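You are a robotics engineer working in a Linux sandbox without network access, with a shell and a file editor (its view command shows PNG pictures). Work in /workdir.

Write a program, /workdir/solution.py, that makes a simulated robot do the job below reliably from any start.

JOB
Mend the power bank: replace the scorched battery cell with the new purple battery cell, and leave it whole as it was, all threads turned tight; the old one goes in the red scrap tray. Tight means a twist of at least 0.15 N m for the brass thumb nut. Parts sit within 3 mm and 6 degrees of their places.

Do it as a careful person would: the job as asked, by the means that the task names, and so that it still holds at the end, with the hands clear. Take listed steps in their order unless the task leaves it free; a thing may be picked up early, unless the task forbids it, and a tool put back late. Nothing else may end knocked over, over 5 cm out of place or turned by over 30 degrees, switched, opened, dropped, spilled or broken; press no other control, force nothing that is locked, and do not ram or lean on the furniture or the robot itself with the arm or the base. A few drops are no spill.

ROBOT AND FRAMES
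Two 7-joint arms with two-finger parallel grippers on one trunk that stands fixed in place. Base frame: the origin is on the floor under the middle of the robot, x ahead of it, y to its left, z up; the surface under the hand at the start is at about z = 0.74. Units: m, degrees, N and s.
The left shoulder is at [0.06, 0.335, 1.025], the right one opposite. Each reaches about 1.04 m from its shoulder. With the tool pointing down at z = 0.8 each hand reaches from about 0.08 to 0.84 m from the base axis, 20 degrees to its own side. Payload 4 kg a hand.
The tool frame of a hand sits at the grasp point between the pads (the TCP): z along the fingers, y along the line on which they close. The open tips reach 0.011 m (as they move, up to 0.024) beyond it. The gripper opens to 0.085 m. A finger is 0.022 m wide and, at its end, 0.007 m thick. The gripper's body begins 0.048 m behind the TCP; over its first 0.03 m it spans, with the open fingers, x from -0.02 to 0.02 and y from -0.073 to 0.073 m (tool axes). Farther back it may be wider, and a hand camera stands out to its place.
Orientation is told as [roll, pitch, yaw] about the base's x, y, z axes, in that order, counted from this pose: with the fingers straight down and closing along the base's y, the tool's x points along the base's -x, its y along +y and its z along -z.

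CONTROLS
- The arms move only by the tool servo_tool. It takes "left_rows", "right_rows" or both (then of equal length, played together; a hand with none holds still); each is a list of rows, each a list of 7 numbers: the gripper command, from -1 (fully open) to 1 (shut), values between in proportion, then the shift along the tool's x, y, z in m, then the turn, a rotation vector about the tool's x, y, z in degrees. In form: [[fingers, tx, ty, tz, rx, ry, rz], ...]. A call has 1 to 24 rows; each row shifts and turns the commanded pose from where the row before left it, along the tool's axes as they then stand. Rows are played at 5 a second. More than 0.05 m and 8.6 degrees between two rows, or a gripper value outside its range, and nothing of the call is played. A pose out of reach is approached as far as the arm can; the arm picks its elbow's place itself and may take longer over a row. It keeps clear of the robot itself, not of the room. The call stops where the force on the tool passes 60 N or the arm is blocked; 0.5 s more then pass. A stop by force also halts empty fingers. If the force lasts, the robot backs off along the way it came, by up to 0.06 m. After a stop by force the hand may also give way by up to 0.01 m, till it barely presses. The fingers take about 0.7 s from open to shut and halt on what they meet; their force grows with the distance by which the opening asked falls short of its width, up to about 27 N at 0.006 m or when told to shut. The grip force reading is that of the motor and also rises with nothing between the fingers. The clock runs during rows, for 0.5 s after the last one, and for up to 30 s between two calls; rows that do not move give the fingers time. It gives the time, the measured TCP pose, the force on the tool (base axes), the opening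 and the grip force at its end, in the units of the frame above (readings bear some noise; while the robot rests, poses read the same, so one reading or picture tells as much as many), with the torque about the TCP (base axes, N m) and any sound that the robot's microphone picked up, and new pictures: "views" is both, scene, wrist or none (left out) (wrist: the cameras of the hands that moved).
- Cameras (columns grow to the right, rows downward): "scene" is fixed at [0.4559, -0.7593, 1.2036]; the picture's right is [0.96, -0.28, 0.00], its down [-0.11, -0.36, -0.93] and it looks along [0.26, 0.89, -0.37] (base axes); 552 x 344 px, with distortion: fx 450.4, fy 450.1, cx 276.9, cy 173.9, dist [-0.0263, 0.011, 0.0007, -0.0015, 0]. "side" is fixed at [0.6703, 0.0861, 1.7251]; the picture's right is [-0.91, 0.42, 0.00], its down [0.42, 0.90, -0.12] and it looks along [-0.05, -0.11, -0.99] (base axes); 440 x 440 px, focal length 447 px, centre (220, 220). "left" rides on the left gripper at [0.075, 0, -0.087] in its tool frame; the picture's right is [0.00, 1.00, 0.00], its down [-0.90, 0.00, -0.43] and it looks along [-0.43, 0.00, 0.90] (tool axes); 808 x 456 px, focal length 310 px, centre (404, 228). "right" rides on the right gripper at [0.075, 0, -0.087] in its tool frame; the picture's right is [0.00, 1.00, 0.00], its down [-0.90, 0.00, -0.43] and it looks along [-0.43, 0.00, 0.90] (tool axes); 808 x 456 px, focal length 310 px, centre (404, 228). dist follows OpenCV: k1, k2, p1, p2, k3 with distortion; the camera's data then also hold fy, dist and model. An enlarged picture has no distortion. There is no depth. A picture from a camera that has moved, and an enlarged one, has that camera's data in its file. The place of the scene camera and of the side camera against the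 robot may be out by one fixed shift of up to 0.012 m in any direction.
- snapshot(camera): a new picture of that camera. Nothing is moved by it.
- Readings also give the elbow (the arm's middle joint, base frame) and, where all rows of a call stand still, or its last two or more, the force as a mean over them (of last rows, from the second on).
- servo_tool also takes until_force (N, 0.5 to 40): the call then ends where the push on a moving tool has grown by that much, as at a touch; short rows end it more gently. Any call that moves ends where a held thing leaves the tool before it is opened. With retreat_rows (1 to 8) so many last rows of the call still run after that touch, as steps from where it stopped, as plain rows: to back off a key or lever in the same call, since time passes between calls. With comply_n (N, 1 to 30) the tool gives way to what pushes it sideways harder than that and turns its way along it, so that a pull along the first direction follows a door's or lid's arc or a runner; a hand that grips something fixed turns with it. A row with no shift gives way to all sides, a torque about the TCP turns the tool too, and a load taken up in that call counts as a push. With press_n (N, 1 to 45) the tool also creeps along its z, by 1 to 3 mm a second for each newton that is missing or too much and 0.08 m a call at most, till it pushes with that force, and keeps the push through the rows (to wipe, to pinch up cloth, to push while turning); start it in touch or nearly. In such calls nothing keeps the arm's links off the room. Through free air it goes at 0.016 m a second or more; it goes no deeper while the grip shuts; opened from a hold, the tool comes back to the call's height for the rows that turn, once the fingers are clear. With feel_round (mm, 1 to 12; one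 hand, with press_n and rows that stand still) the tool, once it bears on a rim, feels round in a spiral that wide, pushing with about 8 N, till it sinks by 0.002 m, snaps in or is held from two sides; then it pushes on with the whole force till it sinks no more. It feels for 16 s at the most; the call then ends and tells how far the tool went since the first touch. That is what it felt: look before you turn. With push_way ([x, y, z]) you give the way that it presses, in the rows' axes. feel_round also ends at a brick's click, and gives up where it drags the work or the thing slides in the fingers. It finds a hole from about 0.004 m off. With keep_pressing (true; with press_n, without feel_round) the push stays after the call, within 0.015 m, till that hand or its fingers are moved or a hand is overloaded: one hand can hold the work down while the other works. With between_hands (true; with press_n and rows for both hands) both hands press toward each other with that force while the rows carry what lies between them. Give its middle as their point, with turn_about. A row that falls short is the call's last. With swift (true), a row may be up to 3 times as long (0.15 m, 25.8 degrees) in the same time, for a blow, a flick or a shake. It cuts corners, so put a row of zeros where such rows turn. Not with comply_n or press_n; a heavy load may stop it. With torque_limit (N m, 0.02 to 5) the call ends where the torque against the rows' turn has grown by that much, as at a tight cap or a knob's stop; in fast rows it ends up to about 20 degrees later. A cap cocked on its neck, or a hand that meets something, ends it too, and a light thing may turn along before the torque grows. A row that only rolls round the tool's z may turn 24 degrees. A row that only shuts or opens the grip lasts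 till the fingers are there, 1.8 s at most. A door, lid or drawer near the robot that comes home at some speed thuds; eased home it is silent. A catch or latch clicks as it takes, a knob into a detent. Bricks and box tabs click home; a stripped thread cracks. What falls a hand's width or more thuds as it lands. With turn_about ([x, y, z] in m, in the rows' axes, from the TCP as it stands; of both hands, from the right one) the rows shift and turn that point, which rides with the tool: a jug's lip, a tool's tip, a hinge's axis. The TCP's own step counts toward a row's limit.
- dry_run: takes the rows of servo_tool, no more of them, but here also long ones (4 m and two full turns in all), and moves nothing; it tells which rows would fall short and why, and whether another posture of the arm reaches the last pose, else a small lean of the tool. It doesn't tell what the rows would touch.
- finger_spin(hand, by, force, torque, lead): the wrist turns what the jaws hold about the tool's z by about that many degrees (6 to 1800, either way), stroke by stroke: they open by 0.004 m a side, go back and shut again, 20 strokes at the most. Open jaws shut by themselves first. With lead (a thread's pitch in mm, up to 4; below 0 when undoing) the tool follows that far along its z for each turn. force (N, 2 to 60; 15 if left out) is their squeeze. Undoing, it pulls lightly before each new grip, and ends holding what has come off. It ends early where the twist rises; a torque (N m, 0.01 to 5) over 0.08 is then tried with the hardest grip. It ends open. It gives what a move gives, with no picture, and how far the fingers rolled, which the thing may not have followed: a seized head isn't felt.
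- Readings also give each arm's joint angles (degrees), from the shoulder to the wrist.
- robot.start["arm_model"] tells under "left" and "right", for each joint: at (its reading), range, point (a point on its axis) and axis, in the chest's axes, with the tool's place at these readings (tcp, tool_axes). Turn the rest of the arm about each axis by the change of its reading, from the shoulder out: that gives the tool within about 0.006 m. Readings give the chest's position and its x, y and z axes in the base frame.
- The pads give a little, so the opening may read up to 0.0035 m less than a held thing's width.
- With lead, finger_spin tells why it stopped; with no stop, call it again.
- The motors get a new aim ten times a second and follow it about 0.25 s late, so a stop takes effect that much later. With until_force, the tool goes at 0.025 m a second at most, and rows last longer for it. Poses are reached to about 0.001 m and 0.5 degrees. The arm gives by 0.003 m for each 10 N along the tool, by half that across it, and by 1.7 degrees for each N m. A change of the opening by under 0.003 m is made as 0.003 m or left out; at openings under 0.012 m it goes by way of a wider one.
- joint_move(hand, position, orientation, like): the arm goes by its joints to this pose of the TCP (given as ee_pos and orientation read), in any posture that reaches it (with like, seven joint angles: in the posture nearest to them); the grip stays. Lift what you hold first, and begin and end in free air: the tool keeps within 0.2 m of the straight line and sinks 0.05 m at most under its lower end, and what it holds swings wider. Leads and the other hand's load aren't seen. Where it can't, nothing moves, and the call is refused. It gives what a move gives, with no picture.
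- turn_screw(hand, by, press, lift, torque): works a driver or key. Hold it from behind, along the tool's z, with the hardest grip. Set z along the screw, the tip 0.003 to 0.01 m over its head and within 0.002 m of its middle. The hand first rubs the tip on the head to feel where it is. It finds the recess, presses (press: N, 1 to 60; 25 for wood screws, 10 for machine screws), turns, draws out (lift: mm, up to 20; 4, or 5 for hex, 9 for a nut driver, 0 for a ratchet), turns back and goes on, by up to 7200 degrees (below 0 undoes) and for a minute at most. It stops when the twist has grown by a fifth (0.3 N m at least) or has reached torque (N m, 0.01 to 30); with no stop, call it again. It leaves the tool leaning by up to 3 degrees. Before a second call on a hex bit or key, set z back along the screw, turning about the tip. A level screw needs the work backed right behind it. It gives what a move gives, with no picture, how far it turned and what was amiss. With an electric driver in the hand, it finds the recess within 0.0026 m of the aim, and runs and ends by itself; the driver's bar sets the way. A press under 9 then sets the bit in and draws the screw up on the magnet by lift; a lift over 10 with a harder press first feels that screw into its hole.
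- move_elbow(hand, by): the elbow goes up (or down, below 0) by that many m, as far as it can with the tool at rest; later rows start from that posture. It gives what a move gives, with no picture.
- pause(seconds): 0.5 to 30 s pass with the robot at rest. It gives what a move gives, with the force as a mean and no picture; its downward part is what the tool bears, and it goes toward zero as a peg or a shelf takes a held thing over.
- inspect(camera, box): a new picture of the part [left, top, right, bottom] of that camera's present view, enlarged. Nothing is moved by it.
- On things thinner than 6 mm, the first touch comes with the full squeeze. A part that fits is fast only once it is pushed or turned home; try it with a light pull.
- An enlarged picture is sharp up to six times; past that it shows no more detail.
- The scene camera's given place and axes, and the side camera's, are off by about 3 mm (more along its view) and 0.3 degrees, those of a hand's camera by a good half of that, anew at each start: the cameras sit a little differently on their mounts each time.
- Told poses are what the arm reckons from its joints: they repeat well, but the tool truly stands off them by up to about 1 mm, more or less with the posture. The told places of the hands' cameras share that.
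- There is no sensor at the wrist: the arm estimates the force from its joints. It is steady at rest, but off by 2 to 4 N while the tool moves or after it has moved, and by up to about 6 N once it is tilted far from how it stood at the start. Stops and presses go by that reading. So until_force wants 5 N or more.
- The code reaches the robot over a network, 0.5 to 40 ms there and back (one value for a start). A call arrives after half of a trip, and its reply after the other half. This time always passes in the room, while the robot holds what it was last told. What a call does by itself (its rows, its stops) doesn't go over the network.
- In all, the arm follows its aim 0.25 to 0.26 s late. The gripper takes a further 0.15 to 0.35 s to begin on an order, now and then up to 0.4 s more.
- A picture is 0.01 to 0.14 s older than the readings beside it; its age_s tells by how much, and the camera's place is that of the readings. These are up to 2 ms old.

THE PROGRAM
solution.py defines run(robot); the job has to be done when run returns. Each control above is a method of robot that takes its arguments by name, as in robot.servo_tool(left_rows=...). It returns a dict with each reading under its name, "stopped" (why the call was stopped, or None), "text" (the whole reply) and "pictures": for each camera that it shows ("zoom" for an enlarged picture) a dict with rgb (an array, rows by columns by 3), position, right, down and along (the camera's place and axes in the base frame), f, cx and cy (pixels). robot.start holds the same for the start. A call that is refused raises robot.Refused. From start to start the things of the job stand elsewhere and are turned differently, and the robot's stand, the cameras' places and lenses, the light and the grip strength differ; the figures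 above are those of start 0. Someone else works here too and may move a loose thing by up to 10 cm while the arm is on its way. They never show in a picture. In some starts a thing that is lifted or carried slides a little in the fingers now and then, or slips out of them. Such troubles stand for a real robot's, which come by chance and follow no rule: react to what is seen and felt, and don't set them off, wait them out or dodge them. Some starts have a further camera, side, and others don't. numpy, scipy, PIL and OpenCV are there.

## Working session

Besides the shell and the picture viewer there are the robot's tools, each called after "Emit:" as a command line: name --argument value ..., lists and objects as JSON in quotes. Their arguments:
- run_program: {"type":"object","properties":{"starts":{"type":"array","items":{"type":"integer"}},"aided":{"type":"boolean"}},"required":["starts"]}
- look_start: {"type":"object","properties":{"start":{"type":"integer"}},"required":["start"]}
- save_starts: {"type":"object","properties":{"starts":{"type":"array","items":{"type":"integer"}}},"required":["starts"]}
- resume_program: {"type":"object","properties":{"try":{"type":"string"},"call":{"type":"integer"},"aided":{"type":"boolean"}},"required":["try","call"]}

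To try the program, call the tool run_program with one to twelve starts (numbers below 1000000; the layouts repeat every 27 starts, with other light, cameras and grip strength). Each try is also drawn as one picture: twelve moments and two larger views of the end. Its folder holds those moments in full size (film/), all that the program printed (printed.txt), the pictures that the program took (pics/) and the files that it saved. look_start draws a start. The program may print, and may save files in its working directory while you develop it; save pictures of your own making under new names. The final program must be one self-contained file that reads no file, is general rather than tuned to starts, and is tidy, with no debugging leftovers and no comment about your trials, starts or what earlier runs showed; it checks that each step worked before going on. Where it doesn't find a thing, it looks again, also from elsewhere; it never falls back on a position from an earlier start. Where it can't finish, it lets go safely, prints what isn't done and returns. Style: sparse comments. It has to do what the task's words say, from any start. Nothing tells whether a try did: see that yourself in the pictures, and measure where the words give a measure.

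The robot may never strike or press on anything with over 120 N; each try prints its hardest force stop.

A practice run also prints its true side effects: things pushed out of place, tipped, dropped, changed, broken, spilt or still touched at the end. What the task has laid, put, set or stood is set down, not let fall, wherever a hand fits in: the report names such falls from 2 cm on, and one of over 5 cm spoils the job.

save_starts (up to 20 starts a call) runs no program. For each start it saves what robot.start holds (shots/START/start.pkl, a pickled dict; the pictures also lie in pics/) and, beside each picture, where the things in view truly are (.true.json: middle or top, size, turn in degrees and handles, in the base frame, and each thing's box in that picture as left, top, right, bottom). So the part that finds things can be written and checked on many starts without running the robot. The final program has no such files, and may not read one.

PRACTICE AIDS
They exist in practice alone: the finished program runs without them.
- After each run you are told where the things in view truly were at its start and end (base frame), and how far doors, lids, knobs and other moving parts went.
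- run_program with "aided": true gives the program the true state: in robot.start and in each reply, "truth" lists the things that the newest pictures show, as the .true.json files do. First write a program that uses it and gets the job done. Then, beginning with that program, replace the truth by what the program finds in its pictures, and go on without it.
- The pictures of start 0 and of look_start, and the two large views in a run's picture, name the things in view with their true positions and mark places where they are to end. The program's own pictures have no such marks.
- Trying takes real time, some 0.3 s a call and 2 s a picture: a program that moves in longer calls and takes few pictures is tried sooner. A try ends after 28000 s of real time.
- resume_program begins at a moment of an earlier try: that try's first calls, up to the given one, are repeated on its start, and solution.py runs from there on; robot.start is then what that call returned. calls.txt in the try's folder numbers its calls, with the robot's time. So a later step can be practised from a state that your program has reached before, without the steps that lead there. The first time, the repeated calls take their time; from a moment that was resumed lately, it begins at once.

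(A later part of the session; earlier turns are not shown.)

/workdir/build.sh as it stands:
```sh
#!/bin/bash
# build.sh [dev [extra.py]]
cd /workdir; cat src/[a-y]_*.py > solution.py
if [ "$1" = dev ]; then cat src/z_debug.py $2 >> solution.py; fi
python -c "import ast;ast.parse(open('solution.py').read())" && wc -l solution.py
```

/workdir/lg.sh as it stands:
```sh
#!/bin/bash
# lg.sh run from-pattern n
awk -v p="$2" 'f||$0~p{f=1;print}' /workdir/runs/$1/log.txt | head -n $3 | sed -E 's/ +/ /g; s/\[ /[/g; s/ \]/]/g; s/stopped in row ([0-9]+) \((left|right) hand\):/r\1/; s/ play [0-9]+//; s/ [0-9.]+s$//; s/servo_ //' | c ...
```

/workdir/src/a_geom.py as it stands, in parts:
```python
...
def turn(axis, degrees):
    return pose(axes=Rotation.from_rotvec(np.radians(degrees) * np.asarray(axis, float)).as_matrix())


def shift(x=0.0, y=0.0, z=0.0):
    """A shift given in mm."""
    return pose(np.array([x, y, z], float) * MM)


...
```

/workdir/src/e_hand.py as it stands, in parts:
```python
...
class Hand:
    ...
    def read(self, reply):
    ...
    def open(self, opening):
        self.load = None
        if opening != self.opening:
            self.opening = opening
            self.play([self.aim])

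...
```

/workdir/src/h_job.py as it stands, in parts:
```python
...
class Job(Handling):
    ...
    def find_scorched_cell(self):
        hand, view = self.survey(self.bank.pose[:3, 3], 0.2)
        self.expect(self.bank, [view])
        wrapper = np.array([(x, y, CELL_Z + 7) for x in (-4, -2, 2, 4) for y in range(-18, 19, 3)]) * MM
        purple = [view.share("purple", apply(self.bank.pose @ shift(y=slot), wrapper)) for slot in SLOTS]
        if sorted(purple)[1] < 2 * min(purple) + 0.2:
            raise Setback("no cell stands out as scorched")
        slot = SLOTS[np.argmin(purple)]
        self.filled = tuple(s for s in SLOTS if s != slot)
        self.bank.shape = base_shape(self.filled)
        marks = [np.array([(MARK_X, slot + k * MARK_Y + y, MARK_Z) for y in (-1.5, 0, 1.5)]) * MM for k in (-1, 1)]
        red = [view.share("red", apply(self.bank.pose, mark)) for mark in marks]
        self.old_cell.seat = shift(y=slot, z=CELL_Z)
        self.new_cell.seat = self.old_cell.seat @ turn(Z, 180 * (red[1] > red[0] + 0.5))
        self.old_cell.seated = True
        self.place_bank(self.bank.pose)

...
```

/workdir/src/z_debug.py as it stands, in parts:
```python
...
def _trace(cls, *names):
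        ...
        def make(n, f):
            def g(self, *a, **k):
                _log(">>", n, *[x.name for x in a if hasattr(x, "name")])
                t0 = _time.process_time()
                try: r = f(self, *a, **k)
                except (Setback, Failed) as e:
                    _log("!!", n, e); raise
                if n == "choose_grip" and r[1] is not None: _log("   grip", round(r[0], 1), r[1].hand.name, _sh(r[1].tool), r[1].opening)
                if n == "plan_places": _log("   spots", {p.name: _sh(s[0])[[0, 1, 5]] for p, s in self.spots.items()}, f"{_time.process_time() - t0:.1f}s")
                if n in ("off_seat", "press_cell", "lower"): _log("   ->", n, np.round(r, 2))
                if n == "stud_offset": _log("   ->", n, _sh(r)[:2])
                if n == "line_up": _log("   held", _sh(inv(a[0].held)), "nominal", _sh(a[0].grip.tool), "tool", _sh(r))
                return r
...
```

```bash
cd /workdir && sed -i 's/_log("   ->", n, np.round(r, 2))/_log("   ->", n, round(float(r), 2))/' src/z_debug.py && for s in 3 5 18 21; do echo == $s; ./lg.sh 016_start$s '>> line_up' 26 190; done; grep -c layout /tmp/fake_all.txt; grep -E "FAIL|OUT OF|no grip|Error" /tmp/fake_all.txt | head
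```

```text
== 3
[232 550.6] >> line_up right
[233 552.0] R 4 [648.5 -164.4 826.2] [-0.2, 0.1, 168.2] F [-2.6, 0.9, -2.8] gap 18.1 q7 -15.9 
[234 555.5] R 15 [619.4 59.9 810.] [-0.4, 0.1, 89.6] F [-1.8, 0.1, 0.7] gap 18.1 q7 -112.0 
[236 555.5] fit#61 new cell pic [32, 31] score 0.90 [619.59 60.45 792.19 -0.01 -0.4 -0.43] moved [0.06 0.58 0.87 0.09 -0. -0.03] ERR [0.6 0.5 1.2] yaw 0.6 tilt 0
[236 555.5] fit#62 bank pic [31, 32] score 0.80 [654.83 60.55 746.46 0.08 0.06 0.31] moved [0.31 1.48 1.46 0.08 0.06 0.45] ERR [-0.1 0.5 1.] yaw 0.3 tilt 0
[236 555.5] held [0. -0.64 19.31 180. -0.01 -89.97] nominal [-0. -0. 18.69 180. 0. -90.] tool [654.83 59.91 777.56 180. -0.01 -89.66]
[237 558.0] R 7 [655.5 60.7 803.2] [-0.1, -0.1, 90.1] F [-2.4, 1.5, -1.5] gap 18.1 q7 -114.6 
[238 559.1] R 3 [655.5 60.3 798.6] [0.0, -0.1, 90.1] F [-2.3, 1.7, -0.6] gap 18.1 q7 -114.5 
[239 560.1] R 2 [655.4 60.2 800.] [-0.1, -0.1, 90.1] F [-2.3, 1.6, -0.6] gap 18.1 q7 -114.5 
[240 561.0] R 2 [655.4 60.2 799.8] [-0.1, -0.1, 90.1] F [-2.4, 1.7, -0.5] gap 18.1 q7 -114.5 
[241 561.9] R 2 [654.4 60. 798.8] [-0.1, -0.1, 90.1] F [-2.1, 1.0, 0.0] gap 18.1 q7 -114.3 
[241 561.9] >> lower
[242 564.0] R 8 {'until_force': 6} [654.3 59.5 777.9] [0.0, -0.1, 90.1] F [-2.2, 0.3, 0.2] gap 18.1 q7 -113.9 
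[242 564.0] -> lower -6.66
[242 564.0] >> lower
[243 565.7] R 6 {'until_force': 14} [654.7 59.8 777.] [-0.2, 0.0, 90.1] F [-6.8, -2.5, 12.6] gap 18.1 q7 -114.1 
[243 565.7] -> lower -0.56
[244 567.2] R 1 [654.7 59.8 777.] [-0.1, -0.1, 90.1] F [-2.4, 1.4, -0.1] gap 27.9 q7 -114.1 
[245 568.5] R 4 [654.7 60.1 817.3] [-0.1, -0.1, 90.1] F [-1.1, 1.0, -1.3] gap 27.9 q7 -115.1 
[245 568.5] >> press_cell right
[246 569.6] R 3 [654.4 54.5 812.2] [-0.1, -0.1, 90.1] F [-2.0, 1.0, 0.0] gap 27.9 q7 -113.8 
[247 570.7] R 1 [654.4 53.4 811.4] [-0.1, -0.1, 90.1] F [-2.4, 1.2, -0.5] gap 0.0 q7 -113.7 
[247 570.7] >> lower
[248 573.5] R 11 {'until_force': 25} [655.8 53.2 791.2] [-0.4, -0.1, 90.1] F [-9.0, -5.9, 22.0] gap 0.0 q7 -113.2 
[248 573.5] text: heard: snap
[248 573.5] -> lower -0.49
== 5
[231 549.4] >> line_up right
[232 550.7] R 4 [653.8 -220. 826.6] [0.2, 0.1, 82.7] F [3.1, 1.8, -2.1] gap 17.9 q7 -87.2 
[233 554.0] R 14 [619.5 10.9 810.6] [0.0, 0.0, 90.1] F [1.2, -0.6, 0.9] gap 17.9 q7 -104.7 
[235 554.0] fit#53 new cell pic [32, 31] score 0.90 [619.54 10.57 792.31 -0.02 0. 0.04] moved [0.04 -0.33 0.4 -0.02 0. -0.06] ERR [0.5 0.6 0.3] yaw 0.0 tilt 0
[235 554.0] fit#54 bank pic [31, 32] score 0.77 [655.01 10.35 745.37 0.08 -0.05 0.42] moved [-0.31 -0.23 0.37 0.08 -0.05 0.06] ERR [-0. 0.3 -0.1] yaw 0.4 tilt 0
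[235 554.0] held [-0.08 0.23 18.63 -180. 0.1 -89.94] nominal [-0. -0. 18.69 180. 0. -90.] tool [654.93 10.58 776.88 -180. 0.1 -89.52]
[236 556.6] R 7 [655.5 10.9 801.8] [0.0, -0.2, 90.5] F [1.6, -0.6, 0.8] gap 17.9 q7 -106.2 
[237 557.7] R 3 [655.7 11. 799.] [0.0, -0.2, 90.5] F [2.0, -0.3, 0.5] gap 17.9 q7 -106.2 
[238 558.6] R 2 [654.9 10.1 797.9] [0.0, -0.2, 90.5] F [2.6, 0.1, -0.4] gap 17.9 q7 -106.0 
[239 559.5] R 2 [654.9 10. 797.8] [0.0, -0.2, 90.5] F [2.7, 0.1, -0.4] gap 17.9 q7 -106.0 
[240 560.4] R 2 [655.3 10.5 798.4] [0.0, -0.2, 90.5] F [2.6, 0.6, 0.3] gap 17.9 q7 -106.1 
[240 560.4] >> lower
[241 562.5] R 8 {'until_force': 6} [654.8 10.5 778.4] [0.0, -0.2, 90.5] F [1.4, -0.1, 1.8] gap 17.9 q7 -105.8 
[241 562.5] -> lower -5.48
[241 562.5] >> lower
[242 564.5] R 6 {'until_force': 14} [655. 10.8 776.7] [-0.1, -0.1, 90.4] F [0.0, 0.1, 3.3] gap 17.9 q7 -105.9 r6 TOUCH 
[242 564.5] text: heard: snap
[242 564.5] -> lower -0.18
[243 565.6] R 1 [655.1 10.9 776.7] [0.0, -0.1, 90.4] F [1.3, 0.1, 2.3] gap 28.1 q7 -105.9 
[244 567.1] R 4 [655.3 10.9 826.8] [-0.1, -0.1, 90.4] F [2.9, -0.8, -0.6] gap 28.1 q7 -107.1 
[244 567.1] >> press_cell right
[245 568.2] R 3 [654.8 16.7 811.2] [0.0, -0.1, 90.4] F [1.3, -0.3, 1.1] gap 28.1 q7 -107.6 
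[246 569.5] R 1 [654.8 16.9 812.2] [0.0, -0.1, 90.5] F [1.5, 0.0, 0.8] gap 0.0 q7 -107.6 
[246 569.5] >> lower
[247 572.2] R 11 {'until_force': 25} [655.3 17.5 790.9] [-0.3, 0.0, 90.4] F [-4.1, -6.2, 22.0] gap 0.0 q7 -107.4 
[247 572.2] -> lower -0.8
== 18
[228 494.3] >> line_up right
[229 495.7] R 4 [624.6 -67.5 812.1] [-0.1, 0.3, -147.2] F [0.8, -0.3, -0.9] gap 18.0 q7 14.3 
[230 500.4] R 21 [516.1 58.9 809.9] [0.1, -0.2, 90.6] F [1.1, -1.4, -0.2] gap 18.0 q7 -106.8 
[232 500.4] fit#51 new cell pic [32, 31] score 0.90 [516.06 58.66 792.23 0.01 0.1 0.43] moved [-0.01 -0.3 1.02 -0.19 -0. -0.17] ERR [0.1 -0.3 0.2] yaw -0.6 tilt 1
[232 500.4] fit#52 bank pic [31, 32] score 0.77 [551.87 60.49 745.6 -0.21 -0.04 1.31] moved [-1.46 1.38 0.6 -0.21 -0.04 1.25] ERR [-0.2 -0.4 0.1] yaw 0.3 tilt 0
[232 500.4] held [-0.03 0.48 18.24 180. -0.02 -89.83] nominal [-0. -0. 18.69 180. 0. -90.] tool [551.83 60.97 776.49 180. -0.02 -88.53]
[233 502.9] R 7 [550.9 61.4 801.5] [0.0, -0.2, 91.5] F [-0.5, 0.4, 2.2] gap 18.0 q7 -106.5 
[234 504.0] R 3 [551. 61.1 797.3] [0.0, -0.1, 91.5] F [0.1, -0.2, 1.8] gap 18.0 q7 -106.4 
[235 504.9] R 2 [552.3 61.1 798.6] [0.0, -0.2, 91.5] F [0.8, -0.5, 1.5] gap 18.0 q7 -106.4 
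[236 505.8] R 2 [552. 61.2 797.4] [0.0, -0.1, 91.5] F [0.6, 0.0, 1.5] gap 18.0 q7 -106.4 
[236 505.8] >> lower
[237 507.9] R 8 {'until_force': 6} [552. 61.1 777.8] [0.0, -0.2, 91.5] F [-1.2, 0.2, -0.8] gap 18.0 q7 -106.0 
[237 507.9] -> lower -5.69
[237 507.9] >> lower
[238 509.8] R 6 {'until_force': 14} [552. 61.3 776.5] [-0.1, 0.1, 91.3] F [-2.6, 0.0, 1.4] gap 18.0 q7 -106.4 r6 TOUCH 
[238 509.8] text: heard: snap
[238 509.8] -> lower 0.01
[239 510.7] R 1 [552. 61.3 776.4] [-0.1, 0.1, 91.8] F [-2.0, 0.1, -0.1] gap 28.1 q7 -106.0 
[240 512.0] R 4 [551.5 61. 826.9] [-0.1, 0.1, 91.8] F [0.5, 0.2, 0.0] gap 28.1 q7 -107.3 
[240 512.0] >> press_cell right
[241 513.1] R 3 [551.6 52.9 811.4] [-0.1, -0.3, 91.8] F [0.4, -0.3, 1.9] gap 28.1 q7 -105.6 
[242 514.4] R 1 [551.6 53. 811.5] [-0.1, -0.3, 91.8] F [0.4, -0.3, 1.8] gap 0.0 q7 -105.6 
[242 514.4] >> lower
[243 517.4] R 11 {'until_force': 25} [552. 52.9 791.] [-0.1, -0.3, 91.8] F [0.0, 0.1, 2.6] gap 0.0 q7 -105.3 r11 TOUCH 
[243 517.4] -> lower -0.69
[244 518.6] R 3 [552.1 53. 830.5] [-0.2, -0.3, 91.8] F [0.2, 1.3, -1.0] gap 0.0 q7 -106.4 
== 21
[227 536.5] >> line_up right
[228 537.9] R 4 [608. -239. 826.2] [0.0, 0.4, 110.0] F [0.7, 0.2, -0.3] gap 18.0 q7 -73.5 
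[229 541.0] R 13 [568.2 -40.5 809.2] [-0.1, 0.3, 90.3] F [-0.3, -0.4, 2.4] gap 18.0 q7 -109.7 
[231 541.0] fit#51 new cell pic [32, 31] score 0.90 [568.24 -40.72 790.87 -0.14 -0.1 0.35] moved [0. -0.12 0.36 0.16 -0. 0.05] ERR [0.2 0.3 0.9] yaw 0.4 tilt 0
[231 541.0] fit#52 bank pic [31, 32] score 0.79 [603.78 -39.62 745.68 0.09 -0. 0.76] moved [-0.21 0.93 0.68 0.09 -0. 0.7] ERR [-0.2 0.3 0.2] yaw -0.2 tilt 0
[231 541.0] held [-0. 0.07 19. -180. -0.07 -90.05] nominal [-0. -0. 18.69 180. 0. -90.] tool [603.77 -39.55 777.25 -180. -0.07 -89.3]
[232 543.6] R 7 [603.6 -39.7 801.4] [-0.1, 0.4, 90.8] F [-0.5, -0.4, 3.9] gap 18.0 q7 -108.6 
[233 544.7] R 3 [604. -39.6 797.9] [-0.1, 0.4, 90.8] F [-0.3, -2.4, 4.0] gap 18.0 q7 -108.5 
[233 544.7] >> lower
[234 546.3] R 8 {'until_force': 6} [604.1 -40.1 790.8] [-0.1, 0.7, 90.6] F [-1.0, -0.3, 3.7] gap 18.0 q7 -108.8 r5 TOUCH 
[234 546.3] -> lower 6.55
[234 546.3] >> line_up right
[235 547.4] R 3 [603.6 -40.6 811.] [-0.3, 0.3, 90.6] F [0.3, -0.3, 0.2] gap 18.0 q7 -108.7 
[236 549.4] R 7 [567.3 -40.2 809.5] [-0.1, -0.4, 90.6] F [-0.4, -0.4, 2.5] gap 18.0 q7 -108.8 
[238 549.4] fit#53 new cell pic [34, 33] score 0.91 [567.32 -40.2 791.2 0.3 -0.1 0.65] moved [-0.02 -0.08 0.71 -0.17 -0. -0.] ERR [0.3 0.8 0.2] yaw -0.3 tilt 0
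[238 549.4] fit#54 bank pic [33, 34] score 0.78 [603.83 -39.76 745.39 0.06 0. 0.76] moved [0.05 -0.14 0.39 0.06 0. 0.] ERR [-0.2 0.2 -0.1] yaw -0.2 tilt 0
[238 549.4] held [0.02 0.02 18.7 180. 0.16 -90.05] nominal [-0. -0. 18.69 180. 0. -90.] tool [603.85 -39.73 776.95 180. 0.16 -89.29]
[239 552.0] R 7 [603.7 -39.8 801.2] [-0.1, -0.4, 90.6] F [0.4, -1.4, 1.3] gap 18.0 q7 -108.0 
[240 553.3] R 3 [603.2 -39.6 797.4] [0.0, -0.4, 90.6] F [0.1, -0.9, 3.6] gap 18.0 q7 -108.0 
[241 554.2] R 2 [604.3 -40. 799.4] [-0.1, -0.4, 90.6] F [-1.1, -0.7, 2.6] gap 18.0 q7 -107.9 
[242 555.1] R 2 [603.3 -39.4 799.1] [-0.1, -0.4, 90.6] F [-1.1, 0.2, 1.5] gap 18.0 q7 -108.0 
[243 556.0] R 2 [604. -40. 797.9] [-0.1, -0.4, 90.6] F [-1.2, -0.4, 2.7] gap 18.0 q7 -107.9 
[243 556.0] >> lower
[244 558.1] R 8 {'until_force': 6} [603.7 -39.3 778.2] [-0.1, -0.4, 90.6] F [0.0, -0.7, 2.9] gap 18.0 q7 -107.6 
[244 558.1] -> lower -5.75
[244 558.1] >> lower
27
   no grip new cell
   FAIL put the scorched cell in the tray the scorched cell needs another grip to reach the tray
   no grip new cell
   FAIL put the scorched cell in the tray the scorched cell needs another grip to reach the tray
   FAIL put the scorched cell in the tray the scorched cell needs another grip to reach the tray
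   no grip new cell
   FAIL put the scorched cell in the tray the scorched cell needs another grip to reach the tray
   no grip new cell
```

```bash
cd /workdir && grep -n -B8 -A40 '!!' runs/016_start3/log.txt | sed -E 's/ +/ /g; s/\[ /[/g; s/ \]/]/g' | cut -c1-260 | head -70; tail -5 runs/016_start3/calls.txt | cut -c1-200
```

```text
240-[177 450.9] L servo_ 3 [654.3 57. 817.] [-0.2, 0.1, -90.2] F [0.0, 4.1, 2.2] gap 36.7 q7 -106.7 
241-[178 453.2] L servo_ 9 {'until_force': 6} [653.5 57.2 791.6] [-0.2, 0.1, -90.1] F [0.1, 4.1, 2.8] gap 36.7 q7 -106.3 
242-[179 454.3] L servo_ 1 [654. 57.2 791.9] [-0.2, 0.1, -90.1] F [0.5, 3.6, 1.9] gap 23.9 q7 -106.4 
243-[180 455.8] L servo_ 5 [654.2 57.1 805.] [-0.2, 0.1, -90.1] F [-0.9, 2.4, 0.0] gap 23.9 q7 -106.5 
244-[180 455.8] >> park left
245-[180 455.8] >> set_down left
246-[181 456.9] L servo_ 3 [654.1 57. 808.6] [-0.2, 0.1, -90.1] F [0.0, 4.9, -1.3] gap 23.9 q7 -106.6 
247-[182 458.7] L servo_ 8 [577.1 59. 800.9] [-0.1, 0.0, -89.7] F [-0.9, 2.1, 3.5] gap 0.0 q7 -107.0 stopped in row 8 (left hand): the held thing left the tool; the commanded pose is now the measured one 
248:[182 458.7] !! set_down the retainer slipped from the fingers
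249:[182 458.7] !! park the retainer slipped from the fingers
250:[182 458.7] !! take_off the retainer slipped from the fingers
251-[182 458.7] >> recover
252-[183 459.8] L servo_ 1 [577.1 58.9 800.9] [-0.1, 0.0, -89.7] F [-1.0, 2.3, 3.4] gap 10.1 q7 -107.0 
253-[184 461.1] L servo_ 4 [576.8 59.3 851.] [-0.1, 0.0, -89.7] F [0.2, 2.2, -0.4] gap 10.1 q7 -107.8 
254-[184 461.1] >> review
255-[185 464.4] L servo_ 14 [625.2 81.2 977.6] [5.0, 10.6, -179.6] F [0.9, 3.2, 1.2] gap 10.1 q7 -25.0 
256-[186 466.1] L servo_ 1 [625.1 81.2 977.4] [5.0, 10.6, -179.6] F [0.9, 3.2, 1.2] gap 85.3 q7 -25.0 
257-[187 466.1] >> find retainer
258-[187 466.1] fit#44 retainer pic [23] play 270 score 1.00 [576.35 63.08 747.12 0.03 0.18 -0.43] moved [-77.67 5.9 2.12 0.03 0.18 -0.33] ERR [-1.6 0.1 2.1] yaw -0.4 tilt 0 5.7s
259-[188 473.2] L servo_ 4 [538.5 87.2 977.3] [5.7, 10.8, -179.5] F [0.9, 1.4, -0.4] gap 85.3 q7 -28.5 
260-[189 473.2] fit#45 retainer pic [24] play 20 score 1.00 [576.36 62.89 747.02 0.1 0.22 -0.5] moved [0.01 -0.18 -0.1 0.07 0.04 -0.07] ERR [-1.6 -0.1 2.] yaw -0.5 tilt 0 0.2s
261-[189 473.2] fit#46 retainer pic [24] play 9 score 0.81 [576.25 62. 748.68 2.56 1.63 -0.56] moved [-0.11 -0.89 1.65 2.46 1.41 -0.06] ERR [-1.7 -1.1 3.7] yaw -0.6 tilt 0 0.1s
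262-[189 473.2] fit#47 bank pic [23] play 9 score 0.60 [653.43 59.87 745.19 0.01 0.08 -0.04] moved [-0.88 2.61 0.19 0.01 0.08 0.05] ERR [-1.5 -0.1 -0.3] yaw -0.0 tilt 0 0.4s
263-[189 473.2] fit#48 tray pic [23] play 9 score 1.00 [641.31 269.19 742.94 0.39 0.51 88.67] moved [-0.5 -2.21 1.19 0.14 0.23 0.09] ERR [-0.6 0.3 -2.6] yaw -0.3 tilt 0 0.1s
264-[189 473.2] fit#49 cradle pic [23] play 9 score 0.96 [722.74 -138.79 747.61 -0.01 -0.02 0.04] moved [-2.01 1.78 2.61 -0.01 -0.02 0.06] ERR [-2.3 1.2 3.1] yaw 0.0 tilt 0 0.1s
265-[189 473.2] fit#50 cover pic [23] play 9 score 0.99 [732.12 140.9 744.64 -0.08 0.02 -0.09] moved [-1.24 0.38 -0.36 -0.08 0.02 -0.08] ERR [-1.9 -0.1 0.1] yaw -0.1 tilt 0 0.2s
266-[189 473.2] fit#51 board pic [23] play 9 score 0.94 [573.17 -123.58 746.42 -0.12 -0.02 -0.01] moved [-0.66 0.81 1.42 -0.12 -0.02 0.18] ERR [-0.8 1.4 1.7] yaw -0.0 tilt 0 0.1s
267-[189 473.2] fit#52 nut pic [23] play 9 score 0.84 [715.79 -51.82 743.76 0.02 0.01 -1.58] moved [-1.83 -0.48 -1.24 0.02 0.01 2.69] ERR [-1.2 0.2 -0.7] yaw 32.4 tilt 0 0.1s
268-[189 473.2] fit#53 nut pic [23] play 9 score 0.81 [575.26 188.31 744.7 -0. -0.01 -80.02] moved [-0.12 -1.54 -0.3 -0. -0.01 2.86] ERR [-1.7 0.3 0.2] yaw 3.0 tilt 0 0.1s
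269-[189 473.2] fit#54 new cell pic [23] play 9 score 0.58 [647.21 -164.6 755.27 -0.23 0. 78.44] moved [-0.64 2.13 0.97 -0.23 0. 0.28] ERR [-1.8 0.4 1.3] yaw 0.4 tilt 0 0.1s
270-[189 473.2] >> take_off retainer
271-[189 473.2] >> find_scorched_cell
272-[190 476.7] L servo_ 6 [607.8 70.4 845.2] [5.2, 10.7, -179.6] F [-0.6, 3.3, 1.4] gap 85.3 q7 -27.4 
273-[191 476.7] fit#55 bank pic [25] play 9 score 0.73 [654.09 59.38 745.07 -0.03 0.17 -0.14] moved [0.65 -0.49 0.07 -0.03 0.17 -0.11] ERR [-0.8 -0.6 -0.4] yaw -0.1 tilt 0 0.4s
274-[191 476.7] >> scrap_cell
275-[191 476.7] >> pull_cell
276-[192 487.8] L servo_ 11 [439.9 399.5 980.3] [0.0, 0.0, -179.7] F [0.9, 2.6, 0.7] gap 85.3 q7 9.8 
277-[192 487.8] >> press_bank right
278-[193 488.9] R servo_ 1 [440.5 -400.6 980.5] [0.0, -0.1, -179.9] F [-2.0, 0.3, 0.3] gap 29.2 q7 19.0 
279-[194 493.1] R servo_ 18 [653.4 -3.8 823.] [-0.2, 42.0, -90.3] F [0.3, -2.3, 0.1] gap 29.2 q7 101.5 
280-[195 493.1] fit#56 bank pic [26] play 9 score 0.70 [655.37 59.2 745.92 0.01 -0.14 -0.02] moved [1.29 -0.17 0.92 0.01 -0.14 0.13] ERR [0.3 -0.8 0.4] yaw -0.0 tilt 0 0.4s
281-[196 494.6] R servo_ 3 [654.6 -4.2 794.3] [-0.2, 42.1, -90.3] F [0.4, -1.7, 0.2] gap 29.2 q7 104.2 
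282-[197 495.5] R servo_ 2 [654.4 -4.3 795.7] [-0.2, 42.0, -90.3] F [-0.1, -1.9, -0.4] gap 29.2 q7 104.1 
283-[198 496.4] R servo_ 2 [655.8 -4. 795.5] [-0.2, 42.0, -90.3] F [-0.1, -2.7, 0.2] gap 29.2 q7 103.9 
284-[199 497.3] R servo_ 2 [655.7 -4.4 794.6] [-0.2, 42.0, -90.3] F [-0.6, -3.3, -0.1] gap 29.2 q7 104.0 
285-[199 497.3] >> lower
286-[200 499.7] R servo_ 9 {'until_force': 6} [655.1 -4.5 774.1] [-0.2, 42.0, -90.3] F [-1.2, -2.5, 0.5] gap 29.2 q7 105.4 stopped in row 9 (right hand): TOUCH 
287-[200 499.7] -> lower 1.13
288-[201 501.2] R servo_ 5 [655.3 -4.5 774.] [0.0, 42.2, -90.2] F [-3.0, -3.8, 5.8] gap 29.2 q7 105.7 
289-[201 501.2] >> close_on scorched cell
290-[201 501.2] >> choose_grip scorched cell
246 569.6 s servo_tool
247 570.7 s servo_tool
248 573.5 s servo_tool
249 574.6 s servo_tool
250 575.7 s servo_tool
```

```bash
cd /workdir && python - <<'EOF'
p='src/h_job.py';s=open(p).read()
s=s.replace("self.new_cell.seat = self.old_cell.seat @ turn(Z, 180 * (red[1] > red[0] + 0.5))","self.new_cell.seat = self.old_cell.seat @ turn(Z, 180 * (red[1] > red[0] + 0.5)) @ shift(y=0.4)")
open(p,'w').write(s)
EOF
./build.sh dev; grep -vE "plan|time" /tmp/fake_all.txt | tr '\n' ';' | sed 's/layout/\nL/g; s/  */ /g; s/grip new cell//g; s/yaw.lean//g' | cut -c1-250
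```

```text
1663 solution.py

L 0;  -41.1 right cost 2.4  235 [ 19.66 -13.766 0. ] 28 0.0s;  7.3 right cost 5.0  238 [ 12.809 -23.893 0. ] 28 0.2s;  3.1 right cost 1.2  90 [12. -0. 0.] 28 0.0s;
L 1; no ;  7.0 left cost 3.6  144 [-21.16 -29.125 0. ] 28 0.1s;  4.7 left cost 1.8  180 [ -0. -18. 0.] 28 0.0s;
L 2; FAIL put the scorched cell in the tray the scorched cell needs another grip to reach the tray;
L 3;  7.4 right cost 0.0  168 [ 0. 0. -0.] 28 0.0s;  7.4 right cost 0.0  168 [ 0. 0. -0.] 28 0.0s;
L 4; no ;  7.0 right cost 3.2  258 [ 2.983 -13.981 0. ] 28 0.3s;  4.8 right cost 0.0  270 [-0. 0. 0.] 28 0.0s;
L 5; FAIL put the scorched cell in the tray the scorched cell needs another grip to reach the tray;
L 6;  7.4 right cost 0.0  88 [ 0. -0. 0.] 28 0.0s;  7.4 right cost 0.0  88 [ 0. -0. 0.] 28 0.0s;
L 7;  -12.9 right cost 0.0  187 [-0. 0. 0.] 28 0.1s;  7.4 right cost 2.0  97 [ 0. 0. -0.] 76 0.2s;  7.5 right cost 0.0  225 [-0. 0. 0.] 28 0.0s;
L 8;  2.8 right cost 0.0  80 [ 0. -0. 0.] 28 0.1s;  2.8 right cost 0.0  80 [ 0. -0. 0.] 28 0.1s;
L 9;  -20.0 left cost 1.8  95 [-17.932 -1.569 0. ] 28 0.1s;  6.8 right cost 2.6  95 [ 1.133 -12.951 0. ] 28 0.5s;  7.4 left cost 1.8  135 [-12.728 -12.728 0. ] 28 0.1s;
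L 10;  7.2 right cost 1.2  226 [ 8.632 -8.336 0. ] 28 0.0s;  7.2 right cost 1.2  226 [ 8.632 -8.336 0. ] 28 0.0s;
L 11; FAIL put the scorched cell in the tray the scorched cell needs another grip to reach the tray;
L 12;  7.3 right cost 1.2  124 [ 9.948 6.71 -0. ] 28 0.0s;  7.3 right cost 1.2  124 [ 9.948 6.71 -0. ] 28 0.0s;
L 13; no ;  4.1 left cost 7.4  185 [ 4.706 -53.795 0. ] 76 0.1s;  7.3 left cost 0.6  135 [-4.243 -4.243 0. ] 28 0.0s;
L 14;  5.4 right cost 2.4  240 [ 20.785 -12. 0. ] 28 0.1s;  5.4 right cost 2.4  240 [ 20.785 -12. 0. ] 28 0.1s;
L 15;  7.4 right cost 1.2  177 [ -0.628 -11.984 0. ] 28 0.0s;  7.4 right cost 1.2  177 [ -0.628 -11.984 0. ] 28 0.0s;
L 16;  7.4 right cost 2.4  154 [-10.521 -21.571 0. ] 28 0.0s;  7.4 right cost 2.4  154 [-10.521 -21.571 0. ] 28 0.0s;
L 17; grip cover 3.2 right cost 0.0  270 [-0. 0. 0.] 51 0.1s;  7.4 right cost 2.4  206 [ 10.521 -21.571 0. ] 28 0.0s;  7.4 right cost 2.4  206 [ 10.521 -21.571 0. ] 28 0.0s;
L 18;  7.4 right cost 0.0  213 [-0. 0. 0.] 28 0.0s;  7.4 right cost 0.0  213 [-0. 0. 0.] 28 0.0s;
L 19; grip cover 3.3 left cost 0.5  270 [-10. 0. 0.] 51 0.0s;  -12.9 right cost 0.6  164 [ 1.654 5.768 -0. ] 28 0.0s;  7.4 right cost 2.0  74 [ 0. -0. 0.] 76 0.2s;  4.8 right cost 0.0  270 [-0. 0. 0.] 28 0.0s; grip cover 3.3 left cost 0.5  270 [-10. 
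L 20; FAIL put the scorched cell in the tray the scorched cell needs another grip to reach the tray;
L 21;  7.4 right cost 0.0  110 [ 0. 0. -0.] 28 0.0s;  7.4 right cost 0.0  110 [ 0. 0. -0.] 28 0.0s;
L 22; no ;  4.3 right cost 7.4  168 [-11.227 -52.82 0. ] 76 1.1s;  7.4 right cost 0.0  180 [ 0. 0. -0.] 28 0.0s;
L 23;  -22.8 right cost 1.2  186 [ 1.254 -11.934 0. ] 28 0.0s;  7.4 right cost 1.8  186 [ 1.882 -17.901 0. ] 28 0.0s;  7.4 right cost 0.0  180 [ 0. 0. -0.] 28 0.0s;
L 24;  4.3 right cost 0.0  161 [ 0. 0. -0.] 28 0.0s;  4.3 right cost 0.0  161 [ 0. 0. -0.] 28 0.0s;
L 25;  7.2 right cost 1.2  110 [-11.276 -4.104 0. ] 28 0.1s;  7.2 right cost 1.2  110 [-11.276 -4.104 0. ] 28 0.1s;
L 26;  4.7 right cost 2.4  204 [ 9.762 -21.925 0. ] 28 0.0s;  4.7 right cost 2.4  204 [ 9.762 -21.925 0. ] 28 0.0s;
```

Emit:
run_program --starts '[5,21,0,13]' --aided true

```text
start 5: the program ran to its end; ended at 788 s after 329 calls; force stops 0; side effects: pb base was pushed out of place; picture: runs/017_start5/film.png
truly, at the start (base frame, m): power bank cover middle [0.655, 0.01, 0.766], turned -90.0 degrees; purple battery cell middle [0.653, -0.22, 0.754], turned -97.0 degrees; brass thumb nut middle [0.655, 0.131, 0.79], turned -90.0 degrees; brass thumb nut middle [0.655, -0.111, 0.79], turned -90.0 degrees; red scrap tray inside top [0.737, 0.2, 0.749], turned -90.0 degrees; cell cradle middle [0.725, -0.19, 0.75], turned -90.0 degrees; power bank middle [0.655, 0.01, 0.77], turned -90.0 degrees; blue work mat middle [0.665, 0.01, 0.742], turned -90.0 degrees; red scrap tray middle [0.737, 0.2, 0.758], turned -90.0 degrees
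truly, at the end (base frame, m): cell retainer middle [0.591, 0.176, 0.748], turned -90.0 degrees; charge board middle [0.722, 0.058, 0.748], turned -90.0 degrees; power bank cover middle [0.571, -0.316, 0.76], turned -76.0 degrees; purple battery cell middle [0.556, -0.117, 0.758], turned 90.0 degrees; purple battery cell middle [0.556, -0.046, 0.758], turned 90.0 degrees; purple battery cell middle [0.556, 0.025, 0.758], turned 90.0 degrees; brass thumb nut middle [0.654, 0.201, 0.751], turned -85.0 degrees; brass thumb nut middle [0.719, -0.102, 0.751], turned -125.0 degrees; scorched battery cell middle [0.737, 0.203, 0.758], turned 120.0 degrees; red scrap tray inside top [0.738, 0.2, 0.749], turned -90.0 degrees; cell cradle middle [0.725, -0.19, 0.75], turned -90.0 degrees; red scrap tray middle [0.738, 0.2, 0.758], turned -90.0 degrees; power bank middle [0.556, -0.046, 0.77], turned 90.0 degrees
Setback: the new cell does not sit right
Setback: something is in the way of the new cell
Setback: the new cell does not lie where it was put
Setback: something is in the way of the new cell
Setback: the new cell does not lie where it was put
Setback: something is in the way of the new cell
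Stopped: too many setbacks. Not done: put the new cell in; put the retainer back; put the board back; put the cover back; screw a nut on tight; screw a nut on tight

start 21: the program ran to its end; ended at 910 s after 498 calls; force stops 0; side effects: none; picture: runs/017_start21/film.png
truly, at the start (base frame, m): power bank cover middle [0.605, -0.04, 0.766], turned -90.0 degrees; purple battery cell middle [0.608, -0.24, 0.754], turned -70.0 degrees; brass thumb nut middle [0.605, 0.081, 0.79], turned -90.0 degrees; brass thumb nut middle [0.605, -0.161, 0.79], turned -90.0 degrees; red scrap tray inside top [0.687, 0.15, 0.749], turned -90.0 degrees; cell cradle middle [0.675, -0.24, 0.75], turned -90.0 degrees; power bank middle [0.605, -0.04, 0.77], turned -90.0 degrees; blue work mat middle [0.615, -0.04, 0.742], turned -90.0 degrees; red scrap tray middle [0.687, 0.15, 0.758], turned -90.0 degrees
truly, at the end (base frame, m): cell retainer middle [0.604, -0.039, 0.771], turned -90.0 degrees; charge board middle [0.604, -0.039, 0.777], turned -89.0 degrees; power bank cover middle [0.524, -0.04, 0.762], turned -90.0 degrees; purple battery cell middle [0.604, 0.032, 0.758], turned -89.0 degrees; purple battery cell middle [0.604, -0.039, 0.758], turned -89.0 degrees; brass thumb nut middle [0.605, 0.153, 0.751], turned -80.0 degrees; brass thumb nut middle [0.665, -0.151, 0.751], turned -126.0 degrees; scorched battery cell middle [0.687, 0.149, 0.758], turned -120.0 degrees; red scrap tray inside top [0.687, 0.15, 0.749], turned -90.0 degrees; cell cradle middle [0.675, -0.24, 0.75], turned -90.0 degrees; red scrap tray middle [0.687, 0.15, 0.758], turned -90.0 degrees
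Setback: the new cell does not sit right
Setback: the bank is not where it was
Setback: the bank is not where it was
Setback: the cover is not where it was
Setback: the bank is not where it was
Setback: the cover does not go into its place
Setback: the bank is not where it was
Stopped: too many setbacks. Not done: put the cover back; screw a nut on tight; screw a nut on tight

start 0: the program ran to its end; ended at 1052 s after 547 calls; force stops 0; side effects: pb base tipped; pb base was pushed out of place; picture: runs/017_start0/film.png
truly, at the start (base frame, m): power bank cover middle [0.655, -0.04, 0.766], turned -90.0 degrees; purple battery cell middle [0.851, -0.23, 0.749], turned -125.0 degrees; brass thumb nut middle [0.655, 0.081, 0.79], turned -90.0 degrees; brass thumb nut middle [0.655, -0.161, 0.79], turned -90.0 degrees; red scrap tray inside top [0.737, 0.15, 0.749], turned -90.0 degrees; power bank middle [0.655, -0.04, 0.77], turned -90.0 degrees; cell cradle middle [0.725, -0.24, 0.75], turned -90.0 degrees; blue work mat middle [0.665, -0.04, 0.742], turned -90.0 degrees; red scrap tray middle [0.737, 0.15, 0.758], turned -90.0 degrees
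truly, at the end (base frame, m): cell retainer middle [0.611, -0.04, 0.762], turned -91.0 degrees; charge board middle [0.59, -0.04, 0.748], turned -91.0 degrees; power bank cover middle [0.691, -0.056, 0.762], turned -90.0 degrees; purple battery cell middle [0.625, 0.03, 0.764], turned -91.0 degrees; purple battery cell middle [0.623, -0.041, 0.764], turned -91.0 degrees; purple battery cell middle [0.622, -0.112, 0.764], turned -91.0 degrees; brass thumb nut middle [0.656, 0.152, 0.751], turned -91.0 degrees; brass thumb nut middle [0.655, -0.232, 0.751], turned -135.0 degrees; scorched battery cell middle [0.736, 0.148, 0.758], turned -90.0 degrees; red scrap tray inside top [0.737, 0.15, 0.749], turned -90.0 degrees; cell cradle middle [0.725, -0.24, 0.75], turned -90.0 degrees; red scrap tray middle [0.737, 0.15, 0.758], turned -90.0 degrees
Setback: the bank is not where it was
Setback: something is in the fingers' way at the new cell
Setback: the new cell slipped from the fingers
Setback: the new cell does not sit well in the fingers
Setback: the new cell does not sit right
Setback: the board slipped from the fingers
Setback: the bank is not where it was
Setback: something is in the way of the cover
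Setback: the bank is not where it was
Setback: the bank is not where it was
Setback: the bank is not where it was
Setback: the bank is not where it was
Stopped: too many setbacks. Not done: put the cover back; screw a nut on tight; screw a nut on tight

start 13: the program ran to its end; ended at 1252 s after 491 calls; force stops 0; side effects: none; picture: runs/017_start13/film.png
truly, at the start (base frame, m): power bank cover middle [0.655, 0.11, 0.766], turned -90.0 degrees; purple battery cell middle [0.934, 0.031, 0.749], turned 95.0 degrees; brass thumb nut middle [0.655, 0.231, 0.79], turned -90.0 degrees; brass thumb nut middle [0.655, -0.011, 0.79], turned -90.0 degrees; red scrap tray inside top [0.696, 0.317, 0.749], turned -5.0 degrees; red scrap tray middle [0.696, 0.317, 0.758], turned -5.0 degrees; cell cradle middle [0.725, -0.09, 0.75], turned -90.0 degrees; power bank middle [0.655, 0.11, 0.77], turned -90.0 degrees; blue work mat middle [0.665, 0.11, 0.742], turned -90.0 degrees
truly, at the end (base frame, m): power bank cover middle [0.655, 0.112, 0.766], turned -90.0 degrees; purple battery cell middle [0.655, 0.111, 0.758], turned -90.0 degrees; brass thumb nut middle [0.655, 0.232, 0.79], turned 2.0 degrees; brass thumb nut middle [0.656, -0.01, 0.79], turned -125.0 degrees; scorched battery cell middle [0.695, 0.318, 0.758], turned 175.0 degrees; red scrap tray inside top [0.696, 0.317, 0.749], turned -5.0 degrees; red scrap tray middle [0.696, 0.317, 0.758], turned -5.0 degrees; power bank middle [0.655, 0.111, 0.77], turned -90.0 degrees; blue work mat middle [0.665, 0.11, 0.742], turned -90.0 degrees
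Setback: the new cell does not sit right
Setback: the bank is not where it was
Setback: the bank is not where it was
Done: the new cell is in, the bank is shut tight and the scorched cell lies in the tray.
```

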